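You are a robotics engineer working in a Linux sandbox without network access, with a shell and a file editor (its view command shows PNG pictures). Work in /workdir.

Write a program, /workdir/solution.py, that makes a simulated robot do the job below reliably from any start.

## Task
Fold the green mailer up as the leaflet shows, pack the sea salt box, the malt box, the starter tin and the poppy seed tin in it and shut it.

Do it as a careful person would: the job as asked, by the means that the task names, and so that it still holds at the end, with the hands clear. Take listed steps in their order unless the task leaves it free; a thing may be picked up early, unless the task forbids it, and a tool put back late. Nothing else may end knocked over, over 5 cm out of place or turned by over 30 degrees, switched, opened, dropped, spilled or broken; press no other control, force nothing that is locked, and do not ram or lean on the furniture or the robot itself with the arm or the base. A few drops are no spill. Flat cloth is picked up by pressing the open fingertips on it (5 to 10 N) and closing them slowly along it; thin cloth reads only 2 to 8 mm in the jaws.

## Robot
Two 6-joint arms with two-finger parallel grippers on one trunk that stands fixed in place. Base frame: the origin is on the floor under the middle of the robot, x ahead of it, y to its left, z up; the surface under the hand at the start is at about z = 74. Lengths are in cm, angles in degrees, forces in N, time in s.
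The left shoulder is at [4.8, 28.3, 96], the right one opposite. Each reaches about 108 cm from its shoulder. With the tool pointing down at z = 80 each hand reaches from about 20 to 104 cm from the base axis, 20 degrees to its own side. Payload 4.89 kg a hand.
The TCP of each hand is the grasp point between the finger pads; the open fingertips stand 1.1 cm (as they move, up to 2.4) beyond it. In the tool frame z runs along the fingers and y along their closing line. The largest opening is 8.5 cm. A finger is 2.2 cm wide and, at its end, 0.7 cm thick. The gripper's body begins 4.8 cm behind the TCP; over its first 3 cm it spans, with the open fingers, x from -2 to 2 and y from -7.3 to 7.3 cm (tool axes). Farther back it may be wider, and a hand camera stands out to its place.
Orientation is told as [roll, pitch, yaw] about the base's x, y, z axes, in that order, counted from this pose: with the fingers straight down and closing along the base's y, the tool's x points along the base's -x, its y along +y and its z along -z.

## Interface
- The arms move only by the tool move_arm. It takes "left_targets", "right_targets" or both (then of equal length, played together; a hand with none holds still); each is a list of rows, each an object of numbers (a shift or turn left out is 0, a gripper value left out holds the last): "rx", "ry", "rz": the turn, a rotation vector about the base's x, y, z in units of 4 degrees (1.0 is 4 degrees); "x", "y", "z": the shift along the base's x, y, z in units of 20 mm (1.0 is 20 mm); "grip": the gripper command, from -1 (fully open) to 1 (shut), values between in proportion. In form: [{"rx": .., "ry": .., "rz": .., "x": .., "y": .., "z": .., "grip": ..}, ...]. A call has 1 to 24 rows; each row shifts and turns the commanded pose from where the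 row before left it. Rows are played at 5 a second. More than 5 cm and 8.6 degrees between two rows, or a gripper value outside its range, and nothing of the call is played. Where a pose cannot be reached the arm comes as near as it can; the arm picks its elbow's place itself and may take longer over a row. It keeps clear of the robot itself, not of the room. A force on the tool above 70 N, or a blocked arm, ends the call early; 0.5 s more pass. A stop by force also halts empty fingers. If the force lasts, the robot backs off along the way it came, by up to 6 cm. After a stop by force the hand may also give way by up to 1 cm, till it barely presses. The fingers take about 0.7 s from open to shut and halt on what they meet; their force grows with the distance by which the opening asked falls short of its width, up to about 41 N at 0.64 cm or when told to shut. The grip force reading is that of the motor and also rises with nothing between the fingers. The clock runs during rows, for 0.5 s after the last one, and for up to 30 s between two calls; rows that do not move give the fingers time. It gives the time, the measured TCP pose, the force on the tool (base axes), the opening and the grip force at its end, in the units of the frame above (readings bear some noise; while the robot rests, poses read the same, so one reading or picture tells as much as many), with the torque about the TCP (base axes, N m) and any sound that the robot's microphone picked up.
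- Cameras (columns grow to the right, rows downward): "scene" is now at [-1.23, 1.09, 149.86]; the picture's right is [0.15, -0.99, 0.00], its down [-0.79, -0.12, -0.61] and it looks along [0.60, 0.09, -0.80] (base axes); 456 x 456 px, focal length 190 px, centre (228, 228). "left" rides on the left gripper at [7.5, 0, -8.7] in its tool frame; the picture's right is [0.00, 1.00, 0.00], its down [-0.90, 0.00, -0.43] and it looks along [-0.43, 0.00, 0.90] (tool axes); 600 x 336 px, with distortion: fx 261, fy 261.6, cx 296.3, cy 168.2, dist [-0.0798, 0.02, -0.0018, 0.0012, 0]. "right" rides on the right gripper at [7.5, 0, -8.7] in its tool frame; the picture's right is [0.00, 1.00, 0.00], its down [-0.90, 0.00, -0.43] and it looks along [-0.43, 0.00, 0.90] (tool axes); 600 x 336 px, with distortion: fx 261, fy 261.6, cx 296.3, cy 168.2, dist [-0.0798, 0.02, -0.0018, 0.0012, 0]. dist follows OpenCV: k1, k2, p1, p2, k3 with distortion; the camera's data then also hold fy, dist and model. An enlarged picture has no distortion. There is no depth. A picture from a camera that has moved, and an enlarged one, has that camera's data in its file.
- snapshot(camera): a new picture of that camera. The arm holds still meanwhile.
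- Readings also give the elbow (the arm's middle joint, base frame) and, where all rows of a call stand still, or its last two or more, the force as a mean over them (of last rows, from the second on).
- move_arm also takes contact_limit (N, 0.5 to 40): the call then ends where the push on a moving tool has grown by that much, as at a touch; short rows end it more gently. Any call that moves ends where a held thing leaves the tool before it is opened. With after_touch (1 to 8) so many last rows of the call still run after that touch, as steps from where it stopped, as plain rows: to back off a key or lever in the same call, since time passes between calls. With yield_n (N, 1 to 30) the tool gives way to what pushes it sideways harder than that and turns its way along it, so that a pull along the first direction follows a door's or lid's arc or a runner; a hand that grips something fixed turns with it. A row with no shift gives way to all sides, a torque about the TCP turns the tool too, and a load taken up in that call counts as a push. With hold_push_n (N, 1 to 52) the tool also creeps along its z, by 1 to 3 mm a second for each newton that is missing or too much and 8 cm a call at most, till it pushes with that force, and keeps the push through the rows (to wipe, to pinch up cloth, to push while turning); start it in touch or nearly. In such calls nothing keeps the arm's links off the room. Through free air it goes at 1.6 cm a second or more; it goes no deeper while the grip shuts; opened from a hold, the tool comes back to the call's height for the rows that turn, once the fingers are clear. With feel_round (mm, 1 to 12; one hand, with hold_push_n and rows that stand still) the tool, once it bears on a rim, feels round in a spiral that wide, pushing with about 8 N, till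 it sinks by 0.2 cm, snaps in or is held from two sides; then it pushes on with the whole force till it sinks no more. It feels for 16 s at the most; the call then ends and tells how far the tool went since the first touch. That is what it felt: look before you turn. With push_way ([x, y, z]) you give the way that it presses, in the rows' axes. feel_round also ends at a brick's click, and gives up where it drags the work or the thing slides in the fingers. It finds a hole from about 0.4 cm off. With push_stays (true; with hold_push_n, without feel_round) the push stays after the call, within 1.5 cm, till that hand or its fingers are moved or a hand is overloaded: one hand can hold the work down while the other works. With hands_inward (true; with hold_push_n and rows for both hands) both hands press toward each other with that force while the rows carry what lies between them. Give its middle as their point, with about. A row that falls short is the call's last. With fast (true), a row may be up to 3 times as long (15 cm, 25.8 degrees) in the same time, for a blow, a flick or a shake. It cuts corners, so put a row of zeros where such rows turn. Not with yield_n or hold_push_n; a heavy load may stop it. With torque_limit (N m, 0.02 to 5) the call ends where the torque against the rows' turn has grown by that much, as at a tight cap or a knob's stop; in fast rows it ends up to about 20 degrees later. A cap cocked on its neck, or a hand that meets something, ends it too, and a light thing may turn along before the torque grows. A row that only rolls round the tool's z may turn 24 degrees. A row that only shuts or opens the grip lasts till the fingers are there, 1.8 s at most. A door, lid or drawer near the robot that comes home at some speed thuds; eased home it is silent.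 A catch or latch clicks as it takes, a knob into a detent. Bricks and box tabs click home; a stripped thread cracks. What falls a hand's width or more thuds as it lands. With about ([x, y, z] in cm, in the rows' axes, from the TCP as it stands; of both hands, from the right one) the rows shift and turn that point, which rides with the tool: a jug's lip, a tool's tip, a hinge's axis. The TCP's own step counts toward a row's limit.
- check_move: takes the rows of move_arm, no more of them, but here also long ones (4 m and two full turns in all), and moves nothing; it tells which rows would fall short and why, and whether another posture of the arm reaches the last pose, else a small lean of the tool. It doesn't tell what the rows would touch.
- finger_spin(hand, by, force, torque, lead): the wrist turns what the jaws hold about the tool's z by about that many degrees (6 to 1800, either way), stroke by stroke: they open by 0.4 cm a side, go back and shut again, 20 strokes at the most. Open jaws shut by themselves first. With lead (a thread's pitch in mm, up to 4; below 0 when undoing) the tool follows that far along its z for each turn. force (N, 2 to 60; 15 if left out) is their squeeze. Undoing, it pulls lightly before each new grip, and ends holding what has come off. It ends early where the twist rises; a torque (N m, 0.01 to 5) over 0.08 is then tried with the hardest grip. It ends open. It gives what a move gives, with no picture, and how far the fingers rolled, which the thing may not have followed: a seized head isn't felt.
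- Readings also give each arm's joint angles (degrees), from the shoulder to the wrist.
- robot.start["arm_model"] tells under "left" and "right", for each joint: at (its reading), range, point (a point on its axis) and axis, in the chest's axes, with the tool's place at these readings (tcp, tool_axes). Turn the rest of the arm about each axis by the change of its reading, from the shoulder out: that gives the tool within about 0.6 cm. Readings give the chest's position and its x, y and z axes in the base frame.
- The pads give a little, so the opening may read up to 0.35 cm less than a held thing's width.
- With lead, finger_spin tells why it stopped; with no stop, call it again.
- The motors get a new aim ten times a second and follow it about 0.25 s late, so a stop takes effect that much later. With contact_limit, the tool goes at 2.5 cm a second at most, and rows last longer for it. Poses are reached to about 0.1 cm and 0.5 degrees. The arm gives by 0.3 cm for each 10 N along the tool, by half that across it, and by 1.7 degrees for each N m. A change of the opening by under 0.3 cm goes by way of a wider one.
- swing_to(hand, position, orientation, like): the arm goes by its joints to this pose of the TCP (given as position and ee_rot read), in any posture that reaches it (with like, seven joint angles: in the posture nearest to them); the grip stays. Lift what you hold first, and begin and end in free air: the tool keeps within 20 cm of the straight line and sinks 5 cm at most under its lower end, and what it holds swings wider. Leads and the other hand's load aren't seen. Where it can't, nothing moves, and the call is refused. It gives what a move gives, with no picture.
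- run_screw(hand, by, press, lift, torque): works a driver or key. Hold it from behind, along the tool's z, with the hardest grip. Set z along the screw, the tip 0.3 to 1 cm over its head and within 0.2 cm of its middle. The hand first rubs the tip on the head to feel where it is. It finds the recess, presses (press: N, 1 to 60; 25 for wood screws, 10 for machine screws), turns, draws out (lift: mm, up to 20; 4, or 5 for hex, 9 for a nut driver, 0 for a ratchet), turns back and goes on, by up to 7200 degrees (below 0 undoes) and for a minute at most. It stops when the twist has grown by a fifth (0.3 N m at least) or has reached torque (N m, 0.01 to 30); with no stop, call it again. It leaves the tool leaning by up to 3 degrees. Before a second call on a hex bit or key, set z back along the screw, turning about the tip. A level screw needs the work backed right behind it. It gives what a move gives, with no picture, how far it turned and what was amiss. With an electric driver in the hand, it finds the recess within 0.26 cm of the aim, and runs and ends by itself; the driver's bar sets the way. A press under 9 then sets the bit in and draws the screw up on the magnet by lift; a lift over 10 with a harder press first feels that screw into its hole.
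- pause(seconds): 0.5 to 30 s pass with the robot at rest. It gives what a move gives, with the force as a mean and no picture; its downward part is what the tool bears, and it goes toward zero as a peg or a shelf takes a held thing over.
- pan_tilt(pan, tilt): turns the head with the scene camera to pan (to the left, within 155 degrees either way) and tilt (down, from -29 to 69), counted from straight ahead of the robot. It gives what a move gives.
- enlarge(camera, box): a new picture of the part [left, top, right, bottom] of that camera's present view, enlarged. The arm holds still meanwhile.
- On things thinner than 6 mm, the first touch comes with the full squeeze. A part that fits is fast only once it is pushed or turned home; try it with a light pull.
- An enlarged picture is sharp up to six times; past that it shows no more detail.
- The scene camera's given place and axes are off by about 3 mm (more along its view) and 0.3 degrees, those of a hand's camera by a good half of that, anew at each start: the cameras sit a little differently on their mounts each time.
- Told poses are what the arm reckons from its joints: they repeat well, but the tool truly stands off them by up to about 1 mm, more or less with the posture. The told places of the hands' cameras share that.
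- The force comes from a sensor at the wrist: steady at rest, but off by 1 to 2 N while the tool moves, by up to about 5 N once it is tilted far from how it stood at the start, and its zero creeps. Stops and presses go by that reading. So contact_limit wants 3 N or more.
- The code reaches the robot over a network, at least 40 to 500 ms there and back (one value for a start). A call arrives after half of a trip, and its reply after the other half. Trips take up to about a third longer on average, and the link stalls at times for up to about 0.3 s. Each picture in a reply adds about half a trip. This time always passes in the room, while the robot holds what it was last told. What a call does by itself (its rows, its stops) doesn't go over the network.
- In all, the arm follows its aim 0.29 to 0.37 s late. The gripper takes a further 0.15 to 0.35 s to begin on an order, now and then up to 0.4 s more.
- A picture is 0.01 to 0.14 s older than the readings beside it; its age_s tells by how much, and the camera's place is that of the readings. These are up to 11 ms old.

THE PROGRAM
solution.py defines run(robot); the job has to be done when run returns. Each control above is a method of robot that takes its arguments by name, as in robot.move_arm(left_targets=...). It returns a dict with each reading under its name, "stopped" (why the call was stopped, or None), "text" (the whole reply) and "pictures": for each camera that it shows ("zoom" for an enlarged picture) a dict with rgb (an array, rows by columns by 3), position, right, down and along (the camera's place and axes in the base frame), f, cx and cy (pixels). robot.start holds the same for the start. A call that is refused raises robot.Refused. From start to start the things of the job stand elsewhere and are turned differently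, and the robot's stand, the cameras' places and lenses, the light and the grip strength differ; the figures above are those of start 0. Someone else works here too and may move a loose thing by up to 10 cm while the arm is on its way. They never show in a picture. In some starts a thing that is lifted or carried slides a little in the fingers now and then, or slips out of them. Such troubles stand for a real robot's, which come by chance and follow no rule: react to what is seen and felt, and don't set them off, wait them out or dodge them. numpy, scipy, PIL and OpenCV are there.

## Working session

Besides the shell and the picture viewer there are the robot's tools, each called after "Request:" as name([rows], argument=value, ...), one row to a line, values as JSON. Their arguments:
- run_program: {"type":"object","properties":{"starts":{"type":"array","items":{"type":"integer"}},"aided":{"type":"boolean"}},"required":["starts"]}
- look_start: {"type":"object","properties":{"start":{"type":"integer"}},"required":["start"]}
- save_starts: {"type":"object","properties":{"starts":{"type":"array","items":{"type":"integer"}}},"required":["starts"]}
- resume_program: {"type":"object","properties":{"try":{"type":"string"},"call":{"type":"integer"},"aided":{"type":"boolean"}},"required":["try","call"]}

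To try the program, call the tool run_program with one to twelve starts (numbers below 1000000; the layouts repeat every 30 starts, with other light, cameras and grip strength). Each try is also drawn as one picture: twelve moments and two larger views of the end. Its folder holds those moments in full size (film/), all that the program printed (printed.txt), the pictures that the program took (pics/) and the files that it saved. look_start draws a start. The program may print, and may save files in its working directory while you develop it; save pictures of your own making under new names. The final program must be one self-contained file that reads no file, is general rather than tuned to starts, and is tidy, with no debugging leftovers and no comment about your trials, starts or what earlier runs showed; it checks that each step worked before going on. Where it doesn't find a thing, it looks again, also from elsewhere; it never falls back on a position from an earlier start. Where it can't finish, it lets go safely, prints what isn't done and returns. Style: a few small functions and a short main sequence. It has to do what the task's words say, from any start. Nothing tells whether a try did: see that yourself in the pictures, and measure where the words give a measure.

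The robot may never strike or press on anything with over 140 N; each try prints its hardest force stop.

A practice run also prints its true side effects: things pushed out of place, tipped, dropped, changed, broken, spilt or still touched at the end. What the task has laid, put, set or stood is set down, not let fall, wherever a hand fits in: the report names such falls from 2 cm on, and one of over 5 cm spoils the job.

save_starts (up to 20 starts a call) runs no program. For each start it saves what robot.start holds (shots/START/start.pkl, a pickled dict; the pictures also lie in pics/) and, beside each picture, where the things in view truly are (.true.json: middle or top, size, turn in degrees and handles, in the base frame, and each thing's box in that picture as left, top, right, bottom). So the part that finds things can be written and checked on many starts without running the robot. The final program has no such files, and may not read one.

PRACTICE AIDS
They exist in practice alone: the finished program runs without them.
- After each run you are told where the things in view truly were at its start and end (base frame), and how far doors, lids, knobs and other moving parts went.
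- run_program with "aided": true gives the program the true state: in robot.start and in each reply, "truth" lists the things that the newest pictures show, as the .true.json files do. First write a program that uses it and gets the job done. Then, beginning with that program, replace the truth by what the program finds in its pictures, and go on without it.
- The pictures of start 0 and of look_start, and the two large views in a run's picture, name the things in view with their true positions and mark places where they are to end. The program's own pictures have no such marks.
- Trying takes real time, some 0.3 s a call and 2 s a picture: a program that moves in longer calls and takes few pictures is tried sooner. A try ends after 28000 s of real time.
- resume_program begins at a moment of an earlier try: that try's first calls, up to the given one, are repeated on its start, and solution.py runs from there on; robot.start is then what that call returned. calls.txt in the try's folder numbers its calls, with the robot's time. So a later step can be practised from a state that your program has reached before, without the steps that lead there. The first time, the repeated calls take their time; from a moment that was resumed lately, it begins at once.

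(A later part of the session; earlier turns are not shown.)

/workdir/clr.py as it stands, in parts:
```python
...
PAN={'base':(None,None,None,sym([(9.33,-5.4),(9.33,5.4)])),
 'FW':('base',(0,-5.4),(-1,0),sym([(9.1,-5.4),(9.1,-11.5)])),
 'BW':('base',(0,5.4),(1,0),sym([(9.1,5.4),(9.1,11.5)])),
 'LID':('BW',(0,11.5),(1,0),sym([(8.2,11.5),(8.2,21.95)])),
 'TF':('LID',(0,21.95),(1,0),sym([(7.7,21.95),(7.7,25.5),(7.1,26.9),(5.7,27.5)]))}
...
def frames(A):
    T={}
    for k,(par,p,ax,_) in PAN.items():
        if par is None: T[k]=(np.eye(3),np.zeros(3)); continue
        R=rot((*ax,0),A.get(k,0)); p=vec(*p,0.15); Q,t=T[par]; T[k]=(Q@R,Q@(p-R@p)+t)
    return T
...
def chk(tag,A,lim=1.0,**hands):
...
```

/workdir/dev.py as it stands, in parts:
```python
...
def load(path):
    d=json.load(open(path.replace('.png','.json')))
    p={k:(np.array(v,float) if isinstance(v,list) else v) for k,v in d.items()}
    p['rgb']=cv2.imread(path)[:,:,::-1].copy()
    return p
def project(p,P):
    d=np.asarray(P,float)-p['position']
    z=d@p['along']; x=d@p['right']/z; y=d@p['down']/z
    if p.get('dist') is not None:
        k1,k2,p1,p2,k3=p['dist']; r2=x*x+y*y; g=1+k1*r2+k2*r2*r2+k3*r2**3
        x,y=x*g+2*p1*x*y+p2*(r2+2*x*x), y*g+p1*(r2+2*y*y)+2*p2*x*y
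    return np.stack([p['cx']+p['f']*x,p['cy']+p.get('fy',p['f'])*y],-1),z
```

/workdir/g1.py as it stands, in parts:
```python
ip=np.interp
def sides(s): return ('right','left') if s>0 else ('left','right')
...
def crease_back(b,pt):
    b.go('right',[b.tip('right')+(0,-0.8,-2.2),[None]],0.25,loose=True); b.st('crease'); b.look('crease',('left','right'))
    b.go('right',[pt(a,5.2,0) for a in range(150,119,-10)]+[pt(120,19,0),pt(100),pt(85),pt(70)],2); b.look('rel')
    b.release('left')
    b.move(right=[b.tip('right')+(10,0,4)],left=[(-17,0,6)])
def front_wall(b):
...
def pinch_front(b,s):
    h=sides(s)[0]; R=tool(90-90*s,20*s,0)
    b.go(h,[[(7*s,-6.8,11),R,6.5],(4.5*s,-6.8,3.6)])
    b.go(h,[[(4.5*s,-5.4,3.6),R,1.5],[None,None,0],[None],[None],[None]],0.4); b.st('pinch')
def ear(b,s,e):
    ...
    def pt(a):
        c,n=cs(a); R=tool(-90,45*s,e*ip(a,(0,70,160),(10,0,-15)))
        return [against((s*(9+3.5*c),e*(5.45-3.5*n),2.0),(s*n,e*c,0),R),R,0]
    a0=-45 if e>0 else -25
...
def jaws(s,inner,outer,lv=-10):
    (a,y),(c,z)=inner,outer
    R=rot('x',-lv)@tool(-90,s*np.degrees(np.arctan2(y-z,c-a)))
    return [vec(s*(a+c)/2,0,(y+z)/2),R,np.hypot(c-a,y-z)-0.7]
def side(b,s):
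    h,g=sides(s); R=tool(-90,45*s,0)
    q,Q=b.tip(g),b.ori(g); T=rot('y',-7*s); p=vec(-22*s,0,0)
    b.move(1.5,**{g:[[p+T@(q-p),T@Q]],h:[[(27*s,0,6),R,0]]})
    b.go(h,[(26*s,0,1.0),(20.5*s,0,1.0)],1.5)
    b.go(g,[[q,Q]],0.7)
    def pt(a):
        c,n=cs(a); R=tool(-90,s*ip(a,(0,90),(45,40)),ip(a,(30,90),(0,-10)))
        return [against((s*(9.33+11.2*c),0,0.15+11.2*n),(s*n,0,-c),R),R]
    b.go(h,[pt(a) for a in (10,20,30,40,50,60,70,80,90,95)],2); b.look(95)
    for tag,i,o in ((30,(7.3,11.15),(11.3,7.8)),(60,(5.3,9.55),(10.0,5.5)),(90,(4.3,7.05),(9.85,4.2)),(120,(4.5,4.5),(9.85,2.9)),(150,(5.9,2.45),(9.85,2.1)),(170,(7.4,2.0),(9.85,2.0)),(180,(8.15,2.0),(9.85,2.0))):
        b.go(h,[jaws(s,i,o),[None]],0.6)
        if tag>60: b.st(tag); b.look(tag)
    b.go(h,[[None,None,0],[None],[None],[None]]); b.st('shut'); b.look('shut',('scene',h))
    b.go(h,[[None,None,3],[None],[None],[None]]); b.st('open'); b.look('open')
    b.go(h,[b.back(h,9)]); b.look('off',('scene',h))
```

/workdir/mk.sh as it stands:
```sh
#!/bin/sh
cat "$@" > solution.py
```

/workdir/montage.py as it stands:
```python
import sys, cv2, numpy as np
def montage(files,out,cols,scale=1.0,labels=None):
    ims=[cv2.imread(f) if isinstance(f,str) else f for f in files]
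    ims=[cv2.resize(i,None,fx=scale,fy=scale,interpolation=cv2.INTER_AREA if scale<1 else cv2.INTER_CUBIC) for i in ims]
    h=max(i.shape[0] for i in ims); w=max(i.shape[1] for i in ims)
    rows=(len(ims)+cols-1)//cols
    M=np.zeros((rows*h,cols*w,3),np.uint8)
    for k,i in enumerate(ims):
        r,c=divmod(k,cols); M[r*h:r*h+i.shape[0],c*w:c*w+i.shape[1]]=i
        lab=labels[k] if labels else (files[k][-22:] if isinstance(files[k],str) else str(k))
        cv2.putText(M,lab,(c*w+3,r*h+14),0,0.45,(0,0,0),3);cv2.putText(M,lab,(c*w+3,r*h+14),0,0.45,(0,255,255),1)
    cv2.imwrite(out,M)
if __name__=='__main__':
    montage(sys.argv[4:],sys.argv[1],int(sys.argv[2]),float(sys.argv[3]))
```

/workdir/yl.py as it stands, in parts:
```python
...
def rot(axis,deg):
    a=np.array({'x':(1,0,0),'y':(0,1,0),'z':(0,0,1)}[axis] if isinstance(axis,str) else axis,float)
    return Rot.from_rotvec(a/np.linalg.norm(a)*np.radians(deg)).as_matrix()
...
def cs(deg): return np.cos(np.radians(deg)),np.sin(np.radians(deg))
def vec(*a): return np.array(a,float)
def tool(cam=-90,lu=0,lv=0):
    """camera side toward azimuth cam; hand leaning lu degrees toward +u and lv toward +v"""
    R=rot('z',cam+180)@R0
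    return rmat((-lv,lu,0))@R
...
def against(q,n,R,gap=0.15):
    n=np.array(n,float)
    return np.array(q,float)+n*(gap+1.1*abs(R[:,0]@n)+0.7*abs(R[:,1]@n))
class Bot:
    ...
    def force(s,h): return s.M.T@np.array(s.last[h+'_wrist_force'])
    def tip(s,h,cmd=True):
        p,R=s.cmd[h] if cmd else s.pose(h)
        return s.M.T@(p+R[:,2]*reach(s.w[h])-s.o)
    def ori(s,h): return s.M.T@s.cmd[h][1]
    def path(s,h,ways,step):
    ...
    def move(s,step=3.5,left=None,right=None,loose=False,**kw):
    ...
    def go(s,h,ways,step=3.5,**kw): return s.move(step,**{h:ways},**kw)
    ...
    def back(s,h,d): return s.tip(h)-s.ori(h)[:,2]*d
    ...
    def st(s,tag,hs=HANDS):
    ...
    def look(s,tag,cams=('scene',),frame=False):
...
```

```bash
cd /workdir && cat > main.py <<'E'
def run(robot):
    b=Bot(robot); b.o=vec(67.2,0.3,74); b.M=rot('z',-87); b.w['left']=6.5; b.w['right']=0; b.things={'x':1}
    crease_back(b,bpt); b.look('mid',frame=True); front_wall(b); ear(b,-1,1); ear(b,-1,-1); side(b,-1)
E
sh mk.sh yl.py g1.py main.py
```

```text
(no output)
```

Request:
resume_program(try="runs/027_start13", call=48, aided=true)

```text
start 13: the program ran to its end; ended at 192 s after 59 calls; force stops 0; side effects: kit box front is still touched; picture: runs/028_start13/film.png
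truly, at the start (base frame, cm): green mailer middle [73.3, -0.8, 74.1], turned -92.0 degrees; sea salt box middle [98.5, 17.3, 74.9], turned -87.0 degrees; green mailer inside top [73.7, -0.8, 74.3], turned -92.0 degrees; malt box middle [95.3, -21.2, 74.9], turned -102.0 degrees; starter tin middle [73.9, 34.3, 74.9], turned 20.0 degrees; poppy seed tin middle [79.3, -27.0, 74.9], turned -51.0 degrees; green mailer right inner wall middle [72.7, -19.9, 74.1], turned to 0.0 degrees (shut 90.0, open 0.0); green mailer right wall top middle [72.8, -16.6, 74.1], turned to 0.0 degrees (shut 90.0, open 0.0); green mailer right front ear middle [64.6, -11.9, 74.1], turned to -0.0 degrees (shut 90.0, open 0.0); green mailer right outer wall middle [72.9, -13.2, 74.1], turned to -0.0 degrees (shut 90.0, open 0.0); green mailer right back ear middle [81.2, -12.5, 74.1], turned to 0.0 degrees (shut 90.0, open 0.0); green mailer left front ear middle [65.3, 10.8, 74.1], turned to -0.0 degrees (shut 90.0, open 0.0); green mailer front wall middle [64.8, -0.6, 74.1], turned to 0.0 degrees (shut 90.0, open 0.0); green mailer left wall top middle [73.7, 14.9, 74.1], turned to 0.0 degrees (shut 90.0, open 0.0); green mailer left inner wall middle [73.8, 18.3, 74.1], turned to 0.0 degrees (shut 90.0, open 0.0); green mailer left outer wall middle [73.6, 11.6, 74.1], turned to -0.0 degrees (shut 90.0, open 0.0)
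truly, at the end (base frame, cm): green mailer middle [73.1, 0.2, 74.2], turned -88.0 degrees; green mailer inside top [73.5, 0.2, 74.3], turned -88.0 degrees; starter tin middle [73.9, 34.3, 74.9], turned 20.0 degrees; green mailer front wall middle [67.6, 0.0, 77.2], turned to 89.1 degrees (shut 90.0, open 0.0); green mailer left inner wall middle [72.7, 10.6, 80.8], turned to 71.2 degrees (shut 90.0, open 0.0); green mailer right front ear middle [68.0, -11.3, 77.1], turned to 0.0 degrees (shut 90.0, open 0.0); green mailer left wall top middle [72.6, 13.3, 79.3], turned to 34.0 degrees (shut 90.0, open 0.0); green mailer left lid wing middle [80.2, 10.9, 85.3], turned to 0.0 degrees (shut 90.0, open 0.0); green mailer left front ear middle [69.7, 9.2, 77.1], turned to 86.1 degrees (shut 90.0, open 0.0); green mailer right outer wall middle [73.5, -12.2, 74.2], turned to 0.6 degrees (shut 90.0, open 0.0); green mailer left outer wall middle [72.7, 11.4, 76.6], turned to 51.8 degrees (shut 90.0, open 0.0); green mailer left back ear middle [76.4, 9.7, 77.4], turned to 80.3 degrees (shut 90.0, open 0.0); green mailer back wall middle [79.0, 0.4, 77.2], turned to 79.6 degrees (shut 90.0, open 0.0); green mailer lid middle [80.5, 0.5, 85.3], turned to 0.2 degrees (shut 90.0, open 0.0); green mailer right wall top middle [73.6, -15.6, 74.2], turned to 1.2 degrees (shut 90.0, open 0.0); green mailer right back ear middle [79.9, -10.9, 76.9], turned to -11.0 degrees (shut 90.0, open 0.0)
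truly, parts that move: green mailer right inner wall turns from 90 (shut) to 0 (open) degrees: 0 at the start, 0 to 0.1 on the way, 0.1 at the end; green mailer right wall top turns from 90 (shut) to 0 (open) degrees: 0 at the start, -0.1 to 2.1 on the way, 1.2 at the end; green mailer right front ear turns from 90 (shut) to 0 (open) degrees: -0 at the start, -0 to 0.2 on the way, 0 at the end; green mailer right outer wall turns from 90 (shut) to 0 (open) degrees: -0 at the start, -0 to 2.6 on the way, 0.6 at the end; green mailer right back ear turns from 90 (shut) to 0 (open) degrees: 0 at the start, -27.5 to 0 on the way, -11 at the end; green mailer left front ear turns from 90 (shut) to 0 (open) degrees: -0 at the start, -0 to 162.8 on the way, 86.1 at the end; green mailer front wall turns from 90 (shut) to 0 (open) degrees: 0 at the start, -2.8 to 107 on the way, 89.1 at the end; green mailer left wall top turns from 90 (shut) to 0 (open) degrees: 0 at the start, -0.6 to 64.6 on the way, 34 at the end
crease t=88.7 | l: [-17.14 1.09 0.78] F[1.1 -0.8 17.4] w6.7 | r: [0.03 1.24 3.07] F[-0.1 3.2 25.4] w0.0 ERR[0.02 0.39 1.24]
  LOOK crease: [-0.  -0.2  0.1] yaw -88.0 tilt 0  BW=149 LBE=-28 RBE=-28
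  LOOK rel: [-0.  -0.2  0.2] yaw -88.0 tilt 0  LBE=-12 RBE=-12
  LOOK mid: [67.0, 0.3, 74.2] yaw -88.0 tilt 0  BW=84 LBE=-12
  LOOK 115: [0.  0.4 0.1] yaw -86.0 tilt 0  BW=83 FW=107 LBE=-11
pinch t=124.4 | l: [-3.95 1.48 0.65] F[1.1 -0.2 15.9] w0.0 | r: [4.39 -5.24 3.70] F[-3.3 1.4 -0.8] w0.3
  LOOK shift: [73.0, 0.2, 74.2] yaw -88.0 tilt 0  BW=79 FW=90 RBE=-11
  LOOK ear: [0.1 0.1 0.2] yaw -88.0 tilt 0  BW=75 FW=90 LBE=153
  LOOK rel: [0.  0.1 0.1] yaw -88.0 tilt 0  BW=75 FW=90 LBE=80
  LOOK ear: [0.  0.  0.2] yaw -88.0 tilt 0  BW=76 FW=90 LBE=80 LFE=163
  LOOK rel: [0.  0.  0.2] yaw -88.0 tilt 0  BW=76 FW=90 LBE=80 LFE=86
  LOOK 95: [0.  0.1 0.2] yaw -88.0 tilt 0  BW=76 FW=90 LBE=89 LFE=89 LIW=5 LOW=89 LWT=6
90 t=173.5 | l: [-7.08 0.12 5.59] F[-1.2 -0.5 1.8] w5.5 | r: [4.19 -5.39 3.69] F[0.7 -1.5 0.3] w0.3
  LOOK 90: [0.  0.1 0.1] yaw -88.0 tilt 0  BW=76 FW=90 LBE=97 LFE=90 LIW=25 LOW=90 LWT=65
120 t=175.9 | l: [-7.25 0.08 3.69] F[0.4 -0.7 1.8] w5.0 | r: [4.20 -5.38 3.69] F[0.2 -1.4 0.7] w0.3
  LOOK 120: [0.  0.1 0.1] yaw -88.0 tilt 0  BW=76 FW=90 LBE=95 LFE=90 LIW=59 LOW=90 LWT=64
150 t=178.1 | l: [-7.79 0.04 2.43] F[-0.1 -0.8 1.7] w3.2 | r: [4.19 -5.40 3.69] F[0.7 -0.8 -1.9] w0.3 | STOP stopped in row 4 (left hand): the held thing left the tool; the commanded pose is now the measured one
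  LOOK 150: [0.  0.  0.1] yaw -88.0 tilt 0  BW=76 FW=89 LBE=90 LFE=89 LIW=93 LOW=89 LWT=55
170 t=180.8 | l: [-8.44 0.09 2.33] F[4.6 0.1 4.9] w2.0 | r: [4.15 -5.39 3.69] F[-1.8 -1.3 -1.2] w0.3
  LOOK 170: [0.  0.1 0.2] yaw -88.0 tilt 0  BW=77 FW=89 LBE=89 LFE=90 LIW=112 LOW=90 LWT=52
180 t=183.2 | l: [-8.88 0.05 2.21] F[2.9 -1.0 3.8] w1.2 | r: [4.11 -5.38 3.69] F[-2.5 0.5 -3.4] w0.3
  LOOK 180: [-0.1  0.1  0.2] yaw -88.0 tilt 0  BW=78 FW=89 LBE=90 LFE=90 LIW=122 LOW=90 LWT=52
shut t=185.8 | l: [-8.96 0.01 2.15] F[0.6 0.2 2.7] w0.9 | r: [4.18 -5.38 3.68] F[-0.4 -0.8 -2.0] w0.3
  LOOK shut: [0.  0.1 0.2] yaw -88.0 tilt 0  BW=79 FW=89 LBE=90 LFE=90 LIW=122 LOW=90 LWT=57
open t=189.3 | l: [-8.98 0.08 2.02] F[1.0 -0.4 -0.1] w3.0 | r: [4.17 -5.38 3.70] F[-1.6 -0.9 -0.8] w0.3
  LOOK open: [0.  0.1 0.2] yaw -88.0 tilt 0  BW=80 FW=89 LBE=90 LFE=90 LIW=116 LOW=90 LWT=50
  LOOK off: [0.  0.1 0.2] yaw -88.0 tilt 0  BW=80 FW=89 LBE=80 LFE=86 LIW=71 LOW=52 LWT=34
```

```bash
cd /workdir
tail -36 runs/028_start13/calls.txt | tr '\n' ';'
```

```text
72 139.6 s move_arm;73 139.9 s enlarge;74 143.3 s move_arm;75 144.8 s move_arm;76 145.2 s enlarge;77 147.8 s move_arm;78 152.5 s move_arm;79 152.9 s enlarge;80 155.3 s move_arm;81 156.8 s move_arm;82 157.3 s enlarge;83 159.8 s move_arm;84 162.3 s move_arm;85 164.1 s move_arm;86 167.2 s move_arm;87 167.4 s enlarge;88 169.5 s move_arm;89 171.6 s move_arm;90 173.5 s move_arm;91 173.8 s enlarge;92 175.9 s move_arm;93 176.2 s enlarge;94 178.1 s move_arm;95 178.4 s enlarge;96 180.8 s move_arm;97 181.1 s enlarge;98 183.2 s move_arm;99 183.5 s enlarge;100 185.8 s move_arm;101 186.0 s enlarge;102 186.4 s snapshot;103 189.3 s move_arm;104 189.6 s enlarge;105 191.2 s move_arm;106 191.5 s enlarge;107 191.9 s snapshot;
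```

```bash
cd /workdir && python3 - <<'E'
s=open('g1.py').read()
a=s.index('def side(b,s)')
new='''def cpt(s,a):
    c,n=cs(a); R=tool(-90,s*ip(a,(0,90),(45,40)),ip(a,(30,90),(0,-10)))
    return [against((s*(9.33+11.2*c),0,0.15+11.2*n),(s*n,0,-c),R),R,0]
def side_up(b,s):
    h,g=sides(s); R=tool(-90,45*s,0)
    q,Q=b.tip(g),b.ori(g); T=rot('y',-7*s); p=vec(-22*s,0,0)
    b.move(1.5,**{g:[[p+T@(q-p),T@Q]],h:[[(27*s,0,6),R,0]]})
    b.go(h,[(26*s,0,1.0),(20.5*s,0,1.0)],1.5)
    b.go(g,[[q,Q]],0.7)
    b.go(h,[cpt(s,a) for a in (10,20,30,40,50,60,70,80,90,95)],2); b.look(95)
def hold_pose(s,a,sink=0,front=-5.5):
    c,n=cs(a); R=tool(90-90*s,0,-15); y=vec(0,*cs(15))
    q=vec(9*s,5.4-4.0*n+5.0*c,0.15+4.0*c+5.0*n-sink); w=min(8.5,(q[1]-front)/y[1]-0.7)
    return [q-y*(w/2+0.7),R,w]
def ear_hold(b,s):
    h=sides(s)[0]; q,R,w=hold_pose(s,72,-1,-5.9)
    b.go(h,[[q+(3*s,0,4),R,w],q+(0,0,2),q])
    b.go(h,[hold_pose(s,74,0,-5.8),hold_pose(s,82,0.1,-5.7),hold_pose(s,90,0.1,-5.6),[None],[None]],0.3); b.st('drive'); b.look('drive',('scene',h))
    b.go(h,[[None]]*5,hold_push_n=16,push_way=[0,0,-1],push_stays=True); b.st('hold'); b.look('hold',('scene',h))
def roll(b,s):
    h,g=sides(s)
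    b.go(h,[cpt(s,a) for a in (50,60,70,80,90,95)],2); b.look(95)
    for tag,i,o in ((30,(7.3,11.15),(11.3,7.8)),(60,(5.3,9.55),(10.0,5.5)),(90,(4.3,7.05),(9.85,4.2)),(120,(4.5,4.5),(9.85,2.9)),(150,(5.9,2.45),(9.85,2.1)),(170,(7.4,2.0),(9.85,2.0)),(180,(8.15,2.0),(9.85,2.0))):
        b.go(h,[jaws(s,i,o),[None]],0.6)
        if tag>30: b.st(tag); b.look(tag)
    b.go(h,[[None,None,0],[None],[None],[None]]); b.st('shut'); b.look('shut',('scene',h))
'''
open('g1.py','w').write(s[:a]+new)
E
cat > main.py <<'E'
def run(robot):
    b=Bot(robot); b.o=vec(73.0,0.2,74); b.M=rot('z',-88); b.w['left']=0; b.w['right']=0; b.things={'x':1}
    b.go('left',[cpt(-1,a) for a in (80,65,50,35)],2); b.go('left',[b.tip('left')+(-4,0,3),(-22,-3,16),(-12,-6.8,16)])
    pinch_front(b,-1); b.go('right',[[None,None,5],[None],[None]]); b.go('right',[b.back('right',8),(22,-4,12)]); b.look('swap')
    ear(b,1,1); ear(b,1,-1); ear_hold(b,1)
    b.go('left',[[None,None,5],[None],[None]]); b.go('left',[b.back('left',8),(-12,-6.8,16),[(-22,-2,14),None,0],cpt(-1,35)[0]+(-3,0,2),cpt(-1,35)]); b.look('left free')
    roll(b,-1)
E
sh mk.sh yl.py g1.py main.py
cat > v/t1.py <<'E'
import sys; sys.path.insert(0,'/workdir')
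from clr import *
from kin import *
exec(open('/workdir/g1.py').read())
A={'FW':90,'LBE':85,'LFE':85,'RBE':85,'RFE':85,'LOW':50}
l=((-4.5,-5.4,3.6),tool(180,-20,0),0)
for a in (72,82,90): chk(a,{**A,'BW':a},1.5,r=hold_pose(1,a),l=l)
chk('roll',{**A,'BW':90,'LOW':90,'LWT':70,'LIW':20},1.5,r=hold_pose(1,90),l=jaws(-1,(4.3,7.05),(9.85,4.2)))
chk('roll',{**A,'BW':90,'LOW':90,'LWT':90,'LIW':60},1.5,r=hold_pose(1,90),l=jaws(-1,(5.9,2.45),(9.85,2.1)))
for p in ((-22,-3,16),(-12,-6.8,16),(-7,-6.8,11)): chk(p,{**A,'BW':76},1.5,l=(p,tool(180,-20,0),6.5),r=((4.5,-5.4,3.6),tool(0,20,0),0))
E
python3 v/t1.py
```

```text
72 | r.pad+~FW -0.0, r.pad-~RBE -0.2, r.pad+~RFE -0.0, l.fing-~FW -0.2, l.link+~FW 0.2, l.cam~LIW 0.5
82 | r.pad+~FW -0.0, r.link+~FW 1.3, r.pad-~RBE -0.1, r.pad+~RFE -0.0, r.link+~RFE 1.5, l.fing-~FW -0.2, l.link+~FW 0.2, l.cam~LIW 0.5
90 | r.pad+~FW -0.0, r.link+~FW 1.2, r.pad-~RBE -0.1, r.pad+~RFE -0.0, r.link+~RFE 1.3, l.fing-~FW -0.2, l.link+~FW 0.2, l.cam~LIW 0.5
roll | r.pad+~FW -0.0, r.link+~FW 1.2, r.pad-~RBE -0.1, r.pad+~RFE -0.0, r.link+~RFE 1.3, l.pad+~LBE -0.0, l.pad+~LFE -0.0, l.pad+~LOW 0.1, l.fing+~LWT 0.8, l.pad-~LIW 0.1
roll | r.pad+~FW -0.0, r.link+~FW 1.2, r.pad-~RBE -0.1, r.pad+~RFE -0.0, r.link+~RFE 1.3, l.pad+~LBE -0.1, l.link+~LBE 1.0, l.pad+~LFE -0.1, l.link+~LFE 0.4, l.pad+~LOW 0.0, l.link+~LOW 0.4, l.fing+~LWT 0.4, l.link+~LWT 0.4, l.pad-~LIW -0.0, l.link+~LIW 1.0
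(-22, -3, 16) | r.fing+~FW -0.2, r.link+~FW 0.2
(-12, -6.8, 16) | r.fing+~FW -0.2, r.link+~FW 0.2
(-7, -6.8, 11) | r.fing+~FW -0.2, r.link+~FW 0.2
```

```bash
cd /workdir && python3 - <<'E'
s=open('g1.py').read()
s=s.replace("R=tool(90-90*s,20*s,0)\n    b.go(h,[[(7*s,-6.8,11),R,6.5],(4.5*s,-6.8,3.6)])\n    b.go(h,[[(4.5*s,-5.4,3.6)","R=tool(90-90*s,10*s,0)\n    b.go(h,[[(6.3*s,-6.4,11),R,6.5],(5*s,-6.4,3.6)])\n    b.go(h,[[(5*s,-5.4,3.6)")
open('g1.py','w').write(s)
E
sh mk.sh yl.py g1.py main.py; grep -n "def pinch_front" -A4 g1.py
```

```text
38:def pinch_front(b,s):
39-    h=sides(s)[0]; R=tool(90-90*s,10*s,0)
40-    b.go(h,[[(6.3*s,-6.4,11),R,6.5],(5*s,-6.4,3.6)])
41-    b.go(h,[[(5*s,-5.4,3.6),R,1.5],[None,None,0],[None],[None],[None]],0.4); b.st('pinch')
42-def ear(b,s,e):
```

Request:
resume_program(try="runs/028_start13", call=87, aided=true)

```text
start 13: the program ran to its end; ended at 252 s after 48 calls; force stops 0; side effects: kit box right front ear is still touched; kit box left side is still touched; kit box left inner is still touched; picture: runs/029_start13/film.png
truly, at the start (base frame, cm): green mailer middle [73.3, -0.8, 74.1], turned -92.0 degrees; sea salt box middle [98.5, 17.3, 74.9], turned -87.0 degrees; green mailer inside top [73.7, -0.8, 74.3], turned -92.0 degrees; malt box middle [95.3, -21.2, 74.9], turned -102.0 degrees; starter tin middle [73.9, 34.3, 74.9], turned 20.0 degrees; poppy seed tin middle [79.3, -27.0, 74.9], turned -51.0 degrees; green mailer right inner wall middle [72.7, -19.9, 74.1], turned to 0.0 degrees (shut 90.0, open 0.0); green mailer right wall top middle [72.8, -16.6, 74.1], turned to 0.0 degrees (shut 90.0, open 0.0); green mailer right front ear middle [64.6, -11.9, 74.1], turned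 to -0.0 degrees (shut 90.0, open 0.0); green mailer right outer wall middle [72.9, -13.2, 74.1], turned to -0.0 degrees (shut 90.0, open 0.0); green mailer right back ear middle [81.2, -12.5, 74.1], turned to 0.0 degrees (shut 90.0, open 0.0); green mailer left front ear middle [65.3, 10.8, 74.1], turned to -0.0 degrees (shut 90.0, open 0.0); green mailer front wall middle [64.8, -0.6, 74.1], turned to 0.0 degrees (shut 90.0, open 0.0); green mailer left wall top middle [73.7, 14.9, 74.1], turned to 0.0 degrees (shut 90.0, open 0.0); green mailer left inner wall middle [73.8, 18.3, 74.1], turned to 0.0 degrees (shut 90.0, open 0.0); green mailer left outer wall middle [73.6, 11.6, 74.1], turned to -0.0 degrees (shut 90.0, open 0.0)
truly, at the end (base frame, cm): green mailer middle [74.8, 0.7, 74.2], turned -89.0 degrees; green mailer inside top [75.2, 0.7, 74.3], turned -89.0 degrees; malt box middle [95.3, -21.2, 74.9], turned -102.0 degrees; green mailer right front ear middle [70.3, -8.6, 77.9], turned to 82.8 degrees (shut 90.0, open 0.0); green mailer left front ear middle [70.1, 9.6, 77.8], turned to 90.2 degrees (shut 90.0, open 0.0); green mailer left inner wall middle [74.7, 8.7, 77.8], turned to 116.6 degrees (shut 90.0, open 0.0); green mailer left outer wall middle [74.7, 10.0, 77.2], turned to 90.2 degrees (shut 90.0, open 0.0); green mailer left wall top middle [74.7, 9.8, 80.5], turned to 47.1 degrees (shut 90.0, open 0.0); green mailer right outer wall middle [75.0, -11.7, 74.2], turned to 0.1 degrees (shut 90.0, open 0.0); green mailer right wall top middle [75.0, -15.1, 74.3], turned to 1.0 degrees (shut 90.0, open 0.0); green mailer right back ear middle [78.7, -8.9, 77.5], turned to 74.3 degrees (shut 90.0, open 0.0); green mailer front wall middle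 [68.0, 0.6, 76.9], turned to 63.3 degrees (shut 90.0, open 0.0); green mailer right inner wall middle [75.1, -18.4, 74.4], turned to 1.0 degrees (shut 90.0, open 0.0); green mailer back wall middle [80.8, 0.8, 77.2], turned to 78.5 degrees (shut 90.0, open 0.0); green mailer lid middle [82.5, 0.8, 85.3], turned to -0.0 degrees (shut 90.0, open 0.0); green mailer right lid wing middle [82.6, -9.6, 85.4], turned to 0.5 degrees (shut 90.0, open 0.0)
truly, parts that move: green mailer right inner wall turns from 90 (shut) to 0 (open) degrees: 0 at the start, 0 to 1.3 on the way, 1 at the end; green mailer right wall top turns from 90 (shut) to 0 (open) degrees: 0 at the start, 0 to 1.3 on the way, 1 at the end; green mailer right front ear turns from 90 (shut) to 0 (open) degrees: -0 at the start, -0 to 168.5 on the way, 82.8 at the end; green mailer right outer wall turns from 90 (shut) to 0 (open) degrees: -0 at the start, -0 to 2.6 on the way, 0.1 at the end; green mailer right back ear turns from 90 (shut) to 0 (open) degrees: 0 at the start, -27.5 to 152.1 on the way, 74.3 at the end; green mailer left front ear turns from 90 (shut) to 0 (open) degrees: -0 at the start, -0 to 162.8 on the way, 90.2 at the end; green mailer front wall turns from 90 (shut) to 0 (open) degrees: 0 at the start, 0 to 107 on the way, 63.3 at the end; green mailer left wall top turns from 90 (shut) to 0 (open) degrees: 0 at the start, -0.6 to 65.5 on the way, 47.1 at the end
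 FW=90 LBE=80 LFE=86 LOW=41 RBE=152
  LOOK rel: [0.  0.2 0.2] yaw -87.0 tilt 0  FW=90 LBE=80 LFE=86 LOW=41 RBE=80
  LOOK ear: [0.  0.1 0.2] yaw -88.0 tilt 0  BW=76 FW=90 LBE=80 LFE=86 LOW=41 RBE=80 RFE=168
  LOOK rel: [0.  0.2 0.2] yaw -88.0 tilt 0  FW=90 LBE=80 LFE=86 LOW=41 RFE=89
drive t=218.7 | l: [-4.93 -5.32 3.62] F[-0.3 -0.6 0.2] w0.3 | r: [8.97 -2.51 3.93] F[-0.5 -0.2 0.3] w6.6
  LOOK drive: [0.  0.2 0.2] yaw -88.0 tilt 0  FW=90 LBE=80 LFE=86 LOW=41 RBE=80 RFE=89
hold t=221.4 | l: [-4.92 -5.29 3.64] F[-0.6 0.0 0.7] w0.3 | r: [8.97 -2.55 2.31] F[-0.1 -0.7 1.3] w6.6
  LOOK hold: [-0.1  0.2  0.2] yaw -87.0 tilt 0  FW=90 LBE=80 LFE=86 LOW=40 RBE=75 RFE=89
  LOOK left free: [0.1 1.7 0.3] yaw -89.0 tilt 2  FW=64 LFE=86 LOW=40 RBE=74 RFE=89
  LOOK 95: [0.1 1.7 0.5] yaw -89.0 tilt 2  FW=64 LFE=90 LIW=4 LOW=90 LWT=4 RBE=74 RFE=90
60 t=238.2 | l: [-7.64 0.12 7.57] F[-1.8 -0.4 2.3] w5.6 | r: [8.98 -2.55 0.87] F[0.4 -0.3 2.5] w6.6 ERR[0.01 0.00 -1.44]
  LOOK 60: [1.6 1.8 0.1] yaw -89.0 tilt 0  FW=62 LBE=108 LFE=97 LIW=13 LOW=93 LWT=22 RBE=74 RFE=100
90 t=240.5 | l: [-7.00 0.07 5.75] F[-1.7 -1.0 3.0] w5.6 | r: [8.97 -2.55 0.88] F[0.4 -0.1 3.0] w6.6 ERR[-0.00 0.00 -1.43]
  LOOK 90: [1.6 1.8 0.1] yaw -89.0 tilt 0  FW=62 LBE=104 LFE=103 LIW=16 LOW=93 LWT=66 RBE=74 RFE=100
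120 t=242.9 | l: [-6.98 0.14 4.60] F[2.3 -1.3 17.6] w5.1 ERR[0.19 0.14 0.90] | r: [8.97 -2.56 0.88] F[-0.3 0.2 2.7] w6.6 ERR[-0.00 -0.00 -1.43]
  LOOK 120: [1.6 1.8 0.1] yaw -89.0 tilt 0  FW=62 LBE=111 LFE=100 LIW=94 LOW=94 LWT=29 RBE=74 RFE=100
150 t=245.0 | l: [-7.63 0.12 2.58] F[4.6 -0.6 7.9] w3.3 ERR[0.24 0.12 0.30] | r: [8.93 -2.56 0.90] F[-1.9 0.1 2.2] w6.6 ERR[-0.04 -0.00 -1.41]
  LOOK 150: [0.3 1.9 0.1] yaw -89.0 tilt 0  FW=62 LBE=89 LFE=89 LIW=104 LOW=89 LWT=45 RBE=74 RFE=91
170 t=247.7 | l: [-8.38 0.10 2.34] F[3.0 -1.0 9.1] w2.4 ERR[0.24 0.10 0.34] | r: [8.94 -2.55 0.92] F[-1.6 -0.1 3.1] w6.6 ERR[-0.03 0.00 -1.39]
  LOOK 170: [-0.1  1.8  0.1] yaw -89.0 tilt 0  FW=62 LBE=90 LFE=90 LIW=115 LOW=90 LWT=45 RBE=74 RFE=86
180 t=249.4 | l: [-8.77 0.07 2.32] F[3.5 -0.3 7.9] w2.2 ERR[0.23 0.07 0.32] | r: [8.94 -2.55 0.93] F[-1.4 -0.2 3.8] w6.6 ERR[-0.03 0.00 -1.38]
  LOOK 180: [-0.4  1.8  0.2] yaw -89.0 tilt 0  FW=63 LBE=90 LFE=90 LIW=116 LOW=90 LWT=46 RBE=74 RFE=83
shut t=251.5 | l: [-8.85 0.08 2.36] F[2.2 -0.7 8.3] w2.1 | r: [8.94 -2.54 0.93] F[-1.3 -0.2 3.5] w6.5 ERR[-0.03 0.01 -1.38]
  LOOK shut: [-0.4  1.8  0.2] yaw -89.0 tilt 0  BW=78 FW=63 LBE=90 LFE=90 LIW=117 LOW=90 LWT=47 RBE=74 RFE=83
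```

```bash
cd /workdir && head -12 runs/029_start13/printed.txt; ls runs/029_start13/pics | grep png | tr '\n' ' '; cat runs/029_start13/calls.txt | tail -48 | tr '\n' ';'
```

```text
pinch t=180.0 | l: [-4.95 -5.37 3.54] F[0.0 -2.1 -0.4] w0.3 | r: [4.22 -5.33 3.67] F[-0.4 1.1 1.0] w0.3
  LOOK swap: [0.  0.2 0.2] yaw -88.0 tilt 0  BW=76 FW=90 LBE=80 LFE=86 LOW=42
  LOOK ear: [-0.1  0.2  0.2] yaw -87.0 tilt 0  BW=76 FW=90 LBE=80 LFE=86 LOW=41 RBE=152
  LOOK rel: [0.  0.2 0.2] yaw -87.0 tilt 0  FW=90 LBE=80 LFE=86 LOW=41 RBE=80
  LOOK ear: [0.  0.1 0.2] yaw -88.0 tilt 0  BW=76 FW=90 LBE=80 LFE=86 LOW=41 RBE=80 RFE=168
  LOOK rel: [0.  0.2 0.2] yaw -88.0 tilt 0  FW=90 LBE=80 LFE=86 LOW=41 RFE=89
drive t=218.7 | l: [-4.93 -5.32 3.62] F[-0.3 -0.6 0.2] w0.3 | r: [8.97 -2.51 3.93] F[-0.5 -0.2 0.3] w6.6
  LOOK drive: [0.  0.2 0.2] yaw -88.0 tilt 0  FW=90 LBE=80 LFE=86 LOW=41 RBE=80 RFE=89
hold t=221.4 | l: [-4.92 -5.29 3.64] F[-0.6 0.0 0.7] w0.3 | r: [8.97 -2.55 2.31] F[-0.1 -0.7 1.3] w6.6
  LOOK hold: [-0.1  0.2  0.2] yaw -87.0 tilt 0  FW=90 LBE=80 LFE=86 LOW=40 RBE=75 RFE=89
  LOOK left free: [0.1 1.7 0.3] yaw -89.0 tilt 2  FW=64 LFE=86 LOW=40 RBE=74 RFE=89
  LOOK 95: [0.1 1.7 0.5] yaw -89.0 tilt 2  FW=64 LFE=90 LIW=4 LOW=90 LWT=4 RBE=74 RFE=90
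115_zoom.png 123_scene.png 124_zoom.png 128_zoom.png 131_zoom.png 135_zoom.png 138_zoom.png 142_zoom.png 143_right.png 145_zoom.png 146_right.png 149_zoom.png 152_zoom.png 155_zoom.png 157_zoom.png 160_zoom.png 162_zoom.png 164_zoom.png 166_zoom.png 168_zoom.png 169_left.png 88 170.1 s move_arm;89 172.8 s move_arm;90 176.7 s move_arm;91 180.0 s move_arm;92 182.1 s move_arm;93 184.6 s move_arm;94 184.9 s snapshot;95 185.3 s enlarge;96 189.6 s move_arm;97 194.7 s move_arm;98 195.0 s enlarge;99 197.5 s move_arm;100 199.1 s move_arm;101 199.3 s enlarge;102 201.9 s move_arm;103 206.7 s move_arm;104 207.0 s enlarge;105 209.5 s move_arm;106 211.0 s move_arm;107 211.3 s enlarge;108 215.8 s move_arm;109 218.7 s move_arm;110 219.0 s enlarge;111 219.4 s snapshot;112 221.4 s move_arm;113 221.7 s enlarge;114 222.2 s snapshot;115 224.4 s move_arm;116 230.2 s move_arm;117 230.5 s enlarge;118 233.2 s move_arm;119 233.5 s enlarge;120 236.2 s move_arm;121 238.2 s move_arm;122 238.5 s enlarge;123 240.5 s move_arm;124 240.8 s enlarge;125 242.9 s move_arm;126 243.2 s enlarge;127 245.0 s move_arm;128 245.3 s enlarge;129 247.7 s move_arm;130 248.0 s enlarge;131 249.4 s move_arm;132 249.7 s enlarge;133 251.5 s move_arm;134 251.8 s enlarge;135 252.2 s snapshot;
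```

```bash
cd /workdir && P=runs/029_start13/pics; python3 montage.py v/m.png 2 1 $P/138_zoom.png $P/142_zoom.png $P/143_right.png $P/146_right.png
```

```text
(no output)
```

View /workdir/v/m.png

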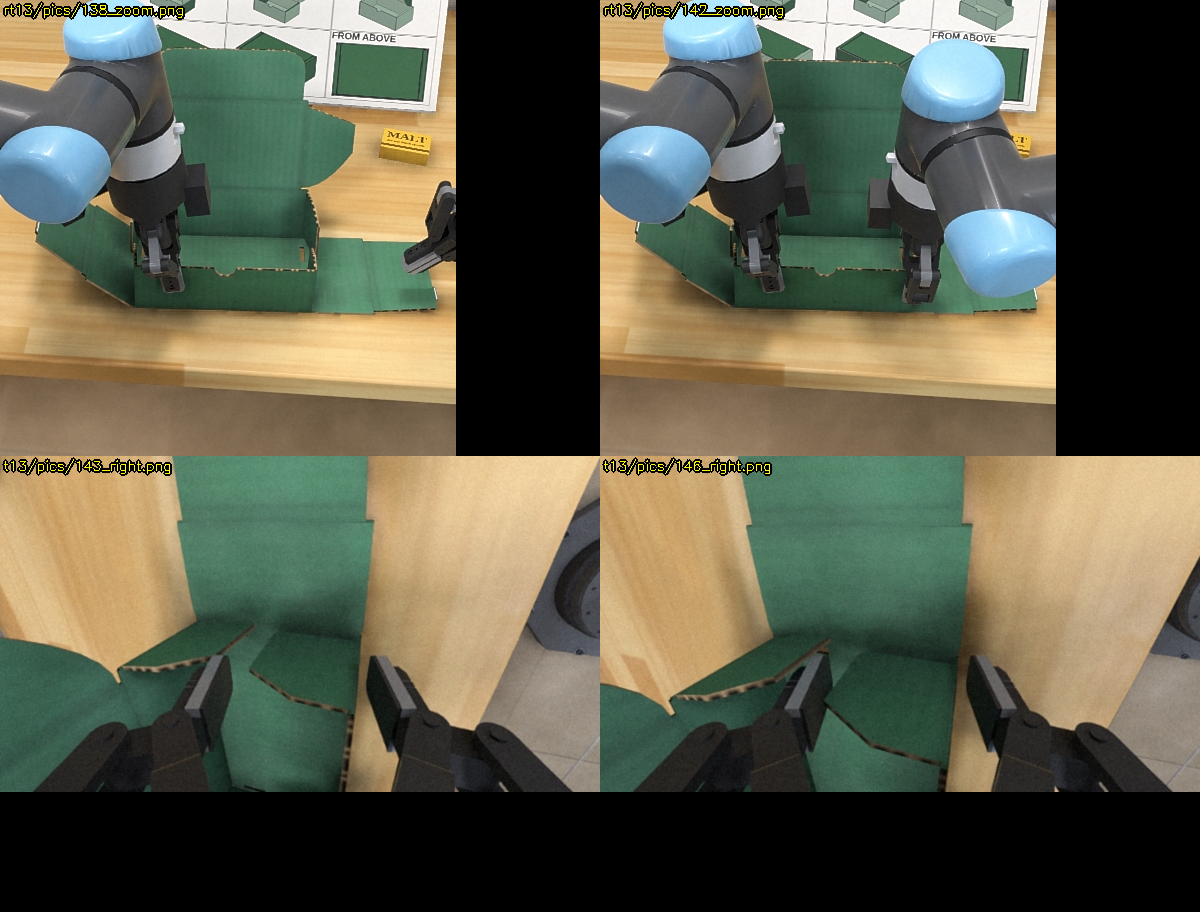

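```bash
cd /workdir && cat dev.py && cat > ov.py <<'E'
import sys,numpy as np,cv2
from clr import *
from dev import load,project
def overlay(png,o,yaw,A,out,scale=2,pts=(),crop=None):
    p=load(png); im=cv2.resize(cv2.imread(png),None,fx=scale,fy=scale,interpolation=cv2.INTER_CUBIC); M=rot('z',yaw); T=frames(A)
    for k,(R,t) in T.items():
        P=np.array(PAN[k][3],float); P=np.concatenate([np.linspace(a,b,6) for a,b in zip(P,np.roll(P,-1,0))]); P=np.c_[P,np.full(len(P),0.15)]
        uv,z=project(p,(P@R.T+t)@M.T+o)
        if (z>1).all() and abs(uv).max()<1500: cv2.polylines(im,[np.int32(np.round((uv+0.5)*scale*16-8))],True,(0,255,255),1,cv2.LINE_AA,4)
    for q in pts:
        uv,z=project(p,np.array([q])@M.T+o); cv2.circle(im,tuple(np.int32((uv[0]+0.5)*scale)),2,(0,0,255),-1)
    if crop: im=im[crop[1]*scale:crop[3]*scale,crop[0]*scale:crop[2]*scale]
    cv2.imwrite(out,im)
E
cat > v/t1.py <<'E'
import sys; sys.path.insert(0,'/workdir')
from ov import *
R=tool(0,0,-15); q=vec(8.97,-2.51,3.93)
pts=[q+R[:,0]*x+R[:,1]*y for x in (-1.1,1.1) for y in (-4,-3.3,3.3,4)]
overlay('/workdir/runs/029_start13/pics/143_right.png',vec(73,0.2,74)+rot('z',-88)@[0,0.2,0],-88,{'FW':90,'BW':90,'RBE':80,'RFE':89,'LBE':80,'LFE':86},'/workdir/v/m.png',3,pts,(90,130,430,336))
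E
python3 v/t1.py
```

```text
import json, cv2, numpy as np, glob
def load(path):
    d=json.load(open(path.replace('.png','.json')))
    p={k:(np.array(v,float) if isinstance(v,list) else v) for k,v in d.items()}
    p['rgb']=cv2.imread(path)[:,:,::-1].copy()
    return p
def project(p,P):
    d=np.asarray(P,float)-p['position']
    z=d@p['along']; x=d@p['right']/z; y=d@p['down']/z
    if p.get('dist') is not None:
        k1,k2,p1,p2,k3=p['dist']; r2=x*x+y*y; g=1+k1*r2+k2*r2*r2+k3*r2**3
        x,y=x*g+2*p1*x*y+p2*(r2+2*x*x), y*g+p1*(r2+2*y*y)+2*p2*x*y
    return np.stack([p['cx']+p['f']*x,p['cy']+p.get('fy',p['f'])*y],-1),z
```

View /workdir/v/m.png

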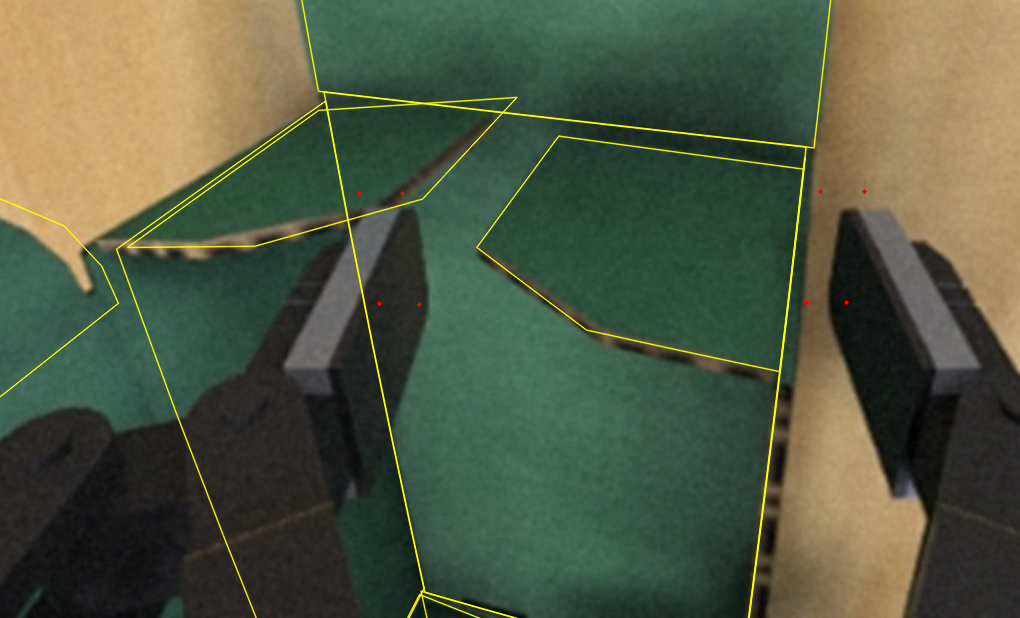

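```bash
cd /workdir && python3 - <<'E'
s=open('g1.py').read()
s=s.replace("q=vec(9*s,5.4-4.0*n","q=vec(ip(a,(74,90),(9.7,9.2))*s,5.4-4.0*n")
s=s.replace("hold_pose(s,90,0.1,-5.6)","hold_pose(s,91,0.1,-5.45)")
s=s.replace("e*(5.45-3.5*n),2.0)","e*(5.45-3.5*n)+(0.6 if e>0 else 0),2.0)")
open('g1.py','w').write(s)
E
cat > main.py <<'E'
def run(robot):
    b=Bot(robot); b.o=vec(73.15,0.2,74); b.M=rot('z',-88); b.w['left']=0; b.w['right']=0; b.things={'x':1}
    ear_hold(b,1)
    if b.force('right')[2]<8: return
    b.go('left',[[None,None,5],[None],[None]]); b.go('left',[b.back('left',8),(-12,-6.8,16),[(-22,-2,14),None,0],cpt(-1,25)[0]+(-3,0,2),cpt(-1,25)]); b.look('left free')
    roll(b,-1)
E
sed -i 's/for a in (50,60,70,80,90,95)/for a in (40,50,60,70,80,90,95)/' g1.py
sh mk.sh yl.py g1.py main.py
```

```text
(no output)
```

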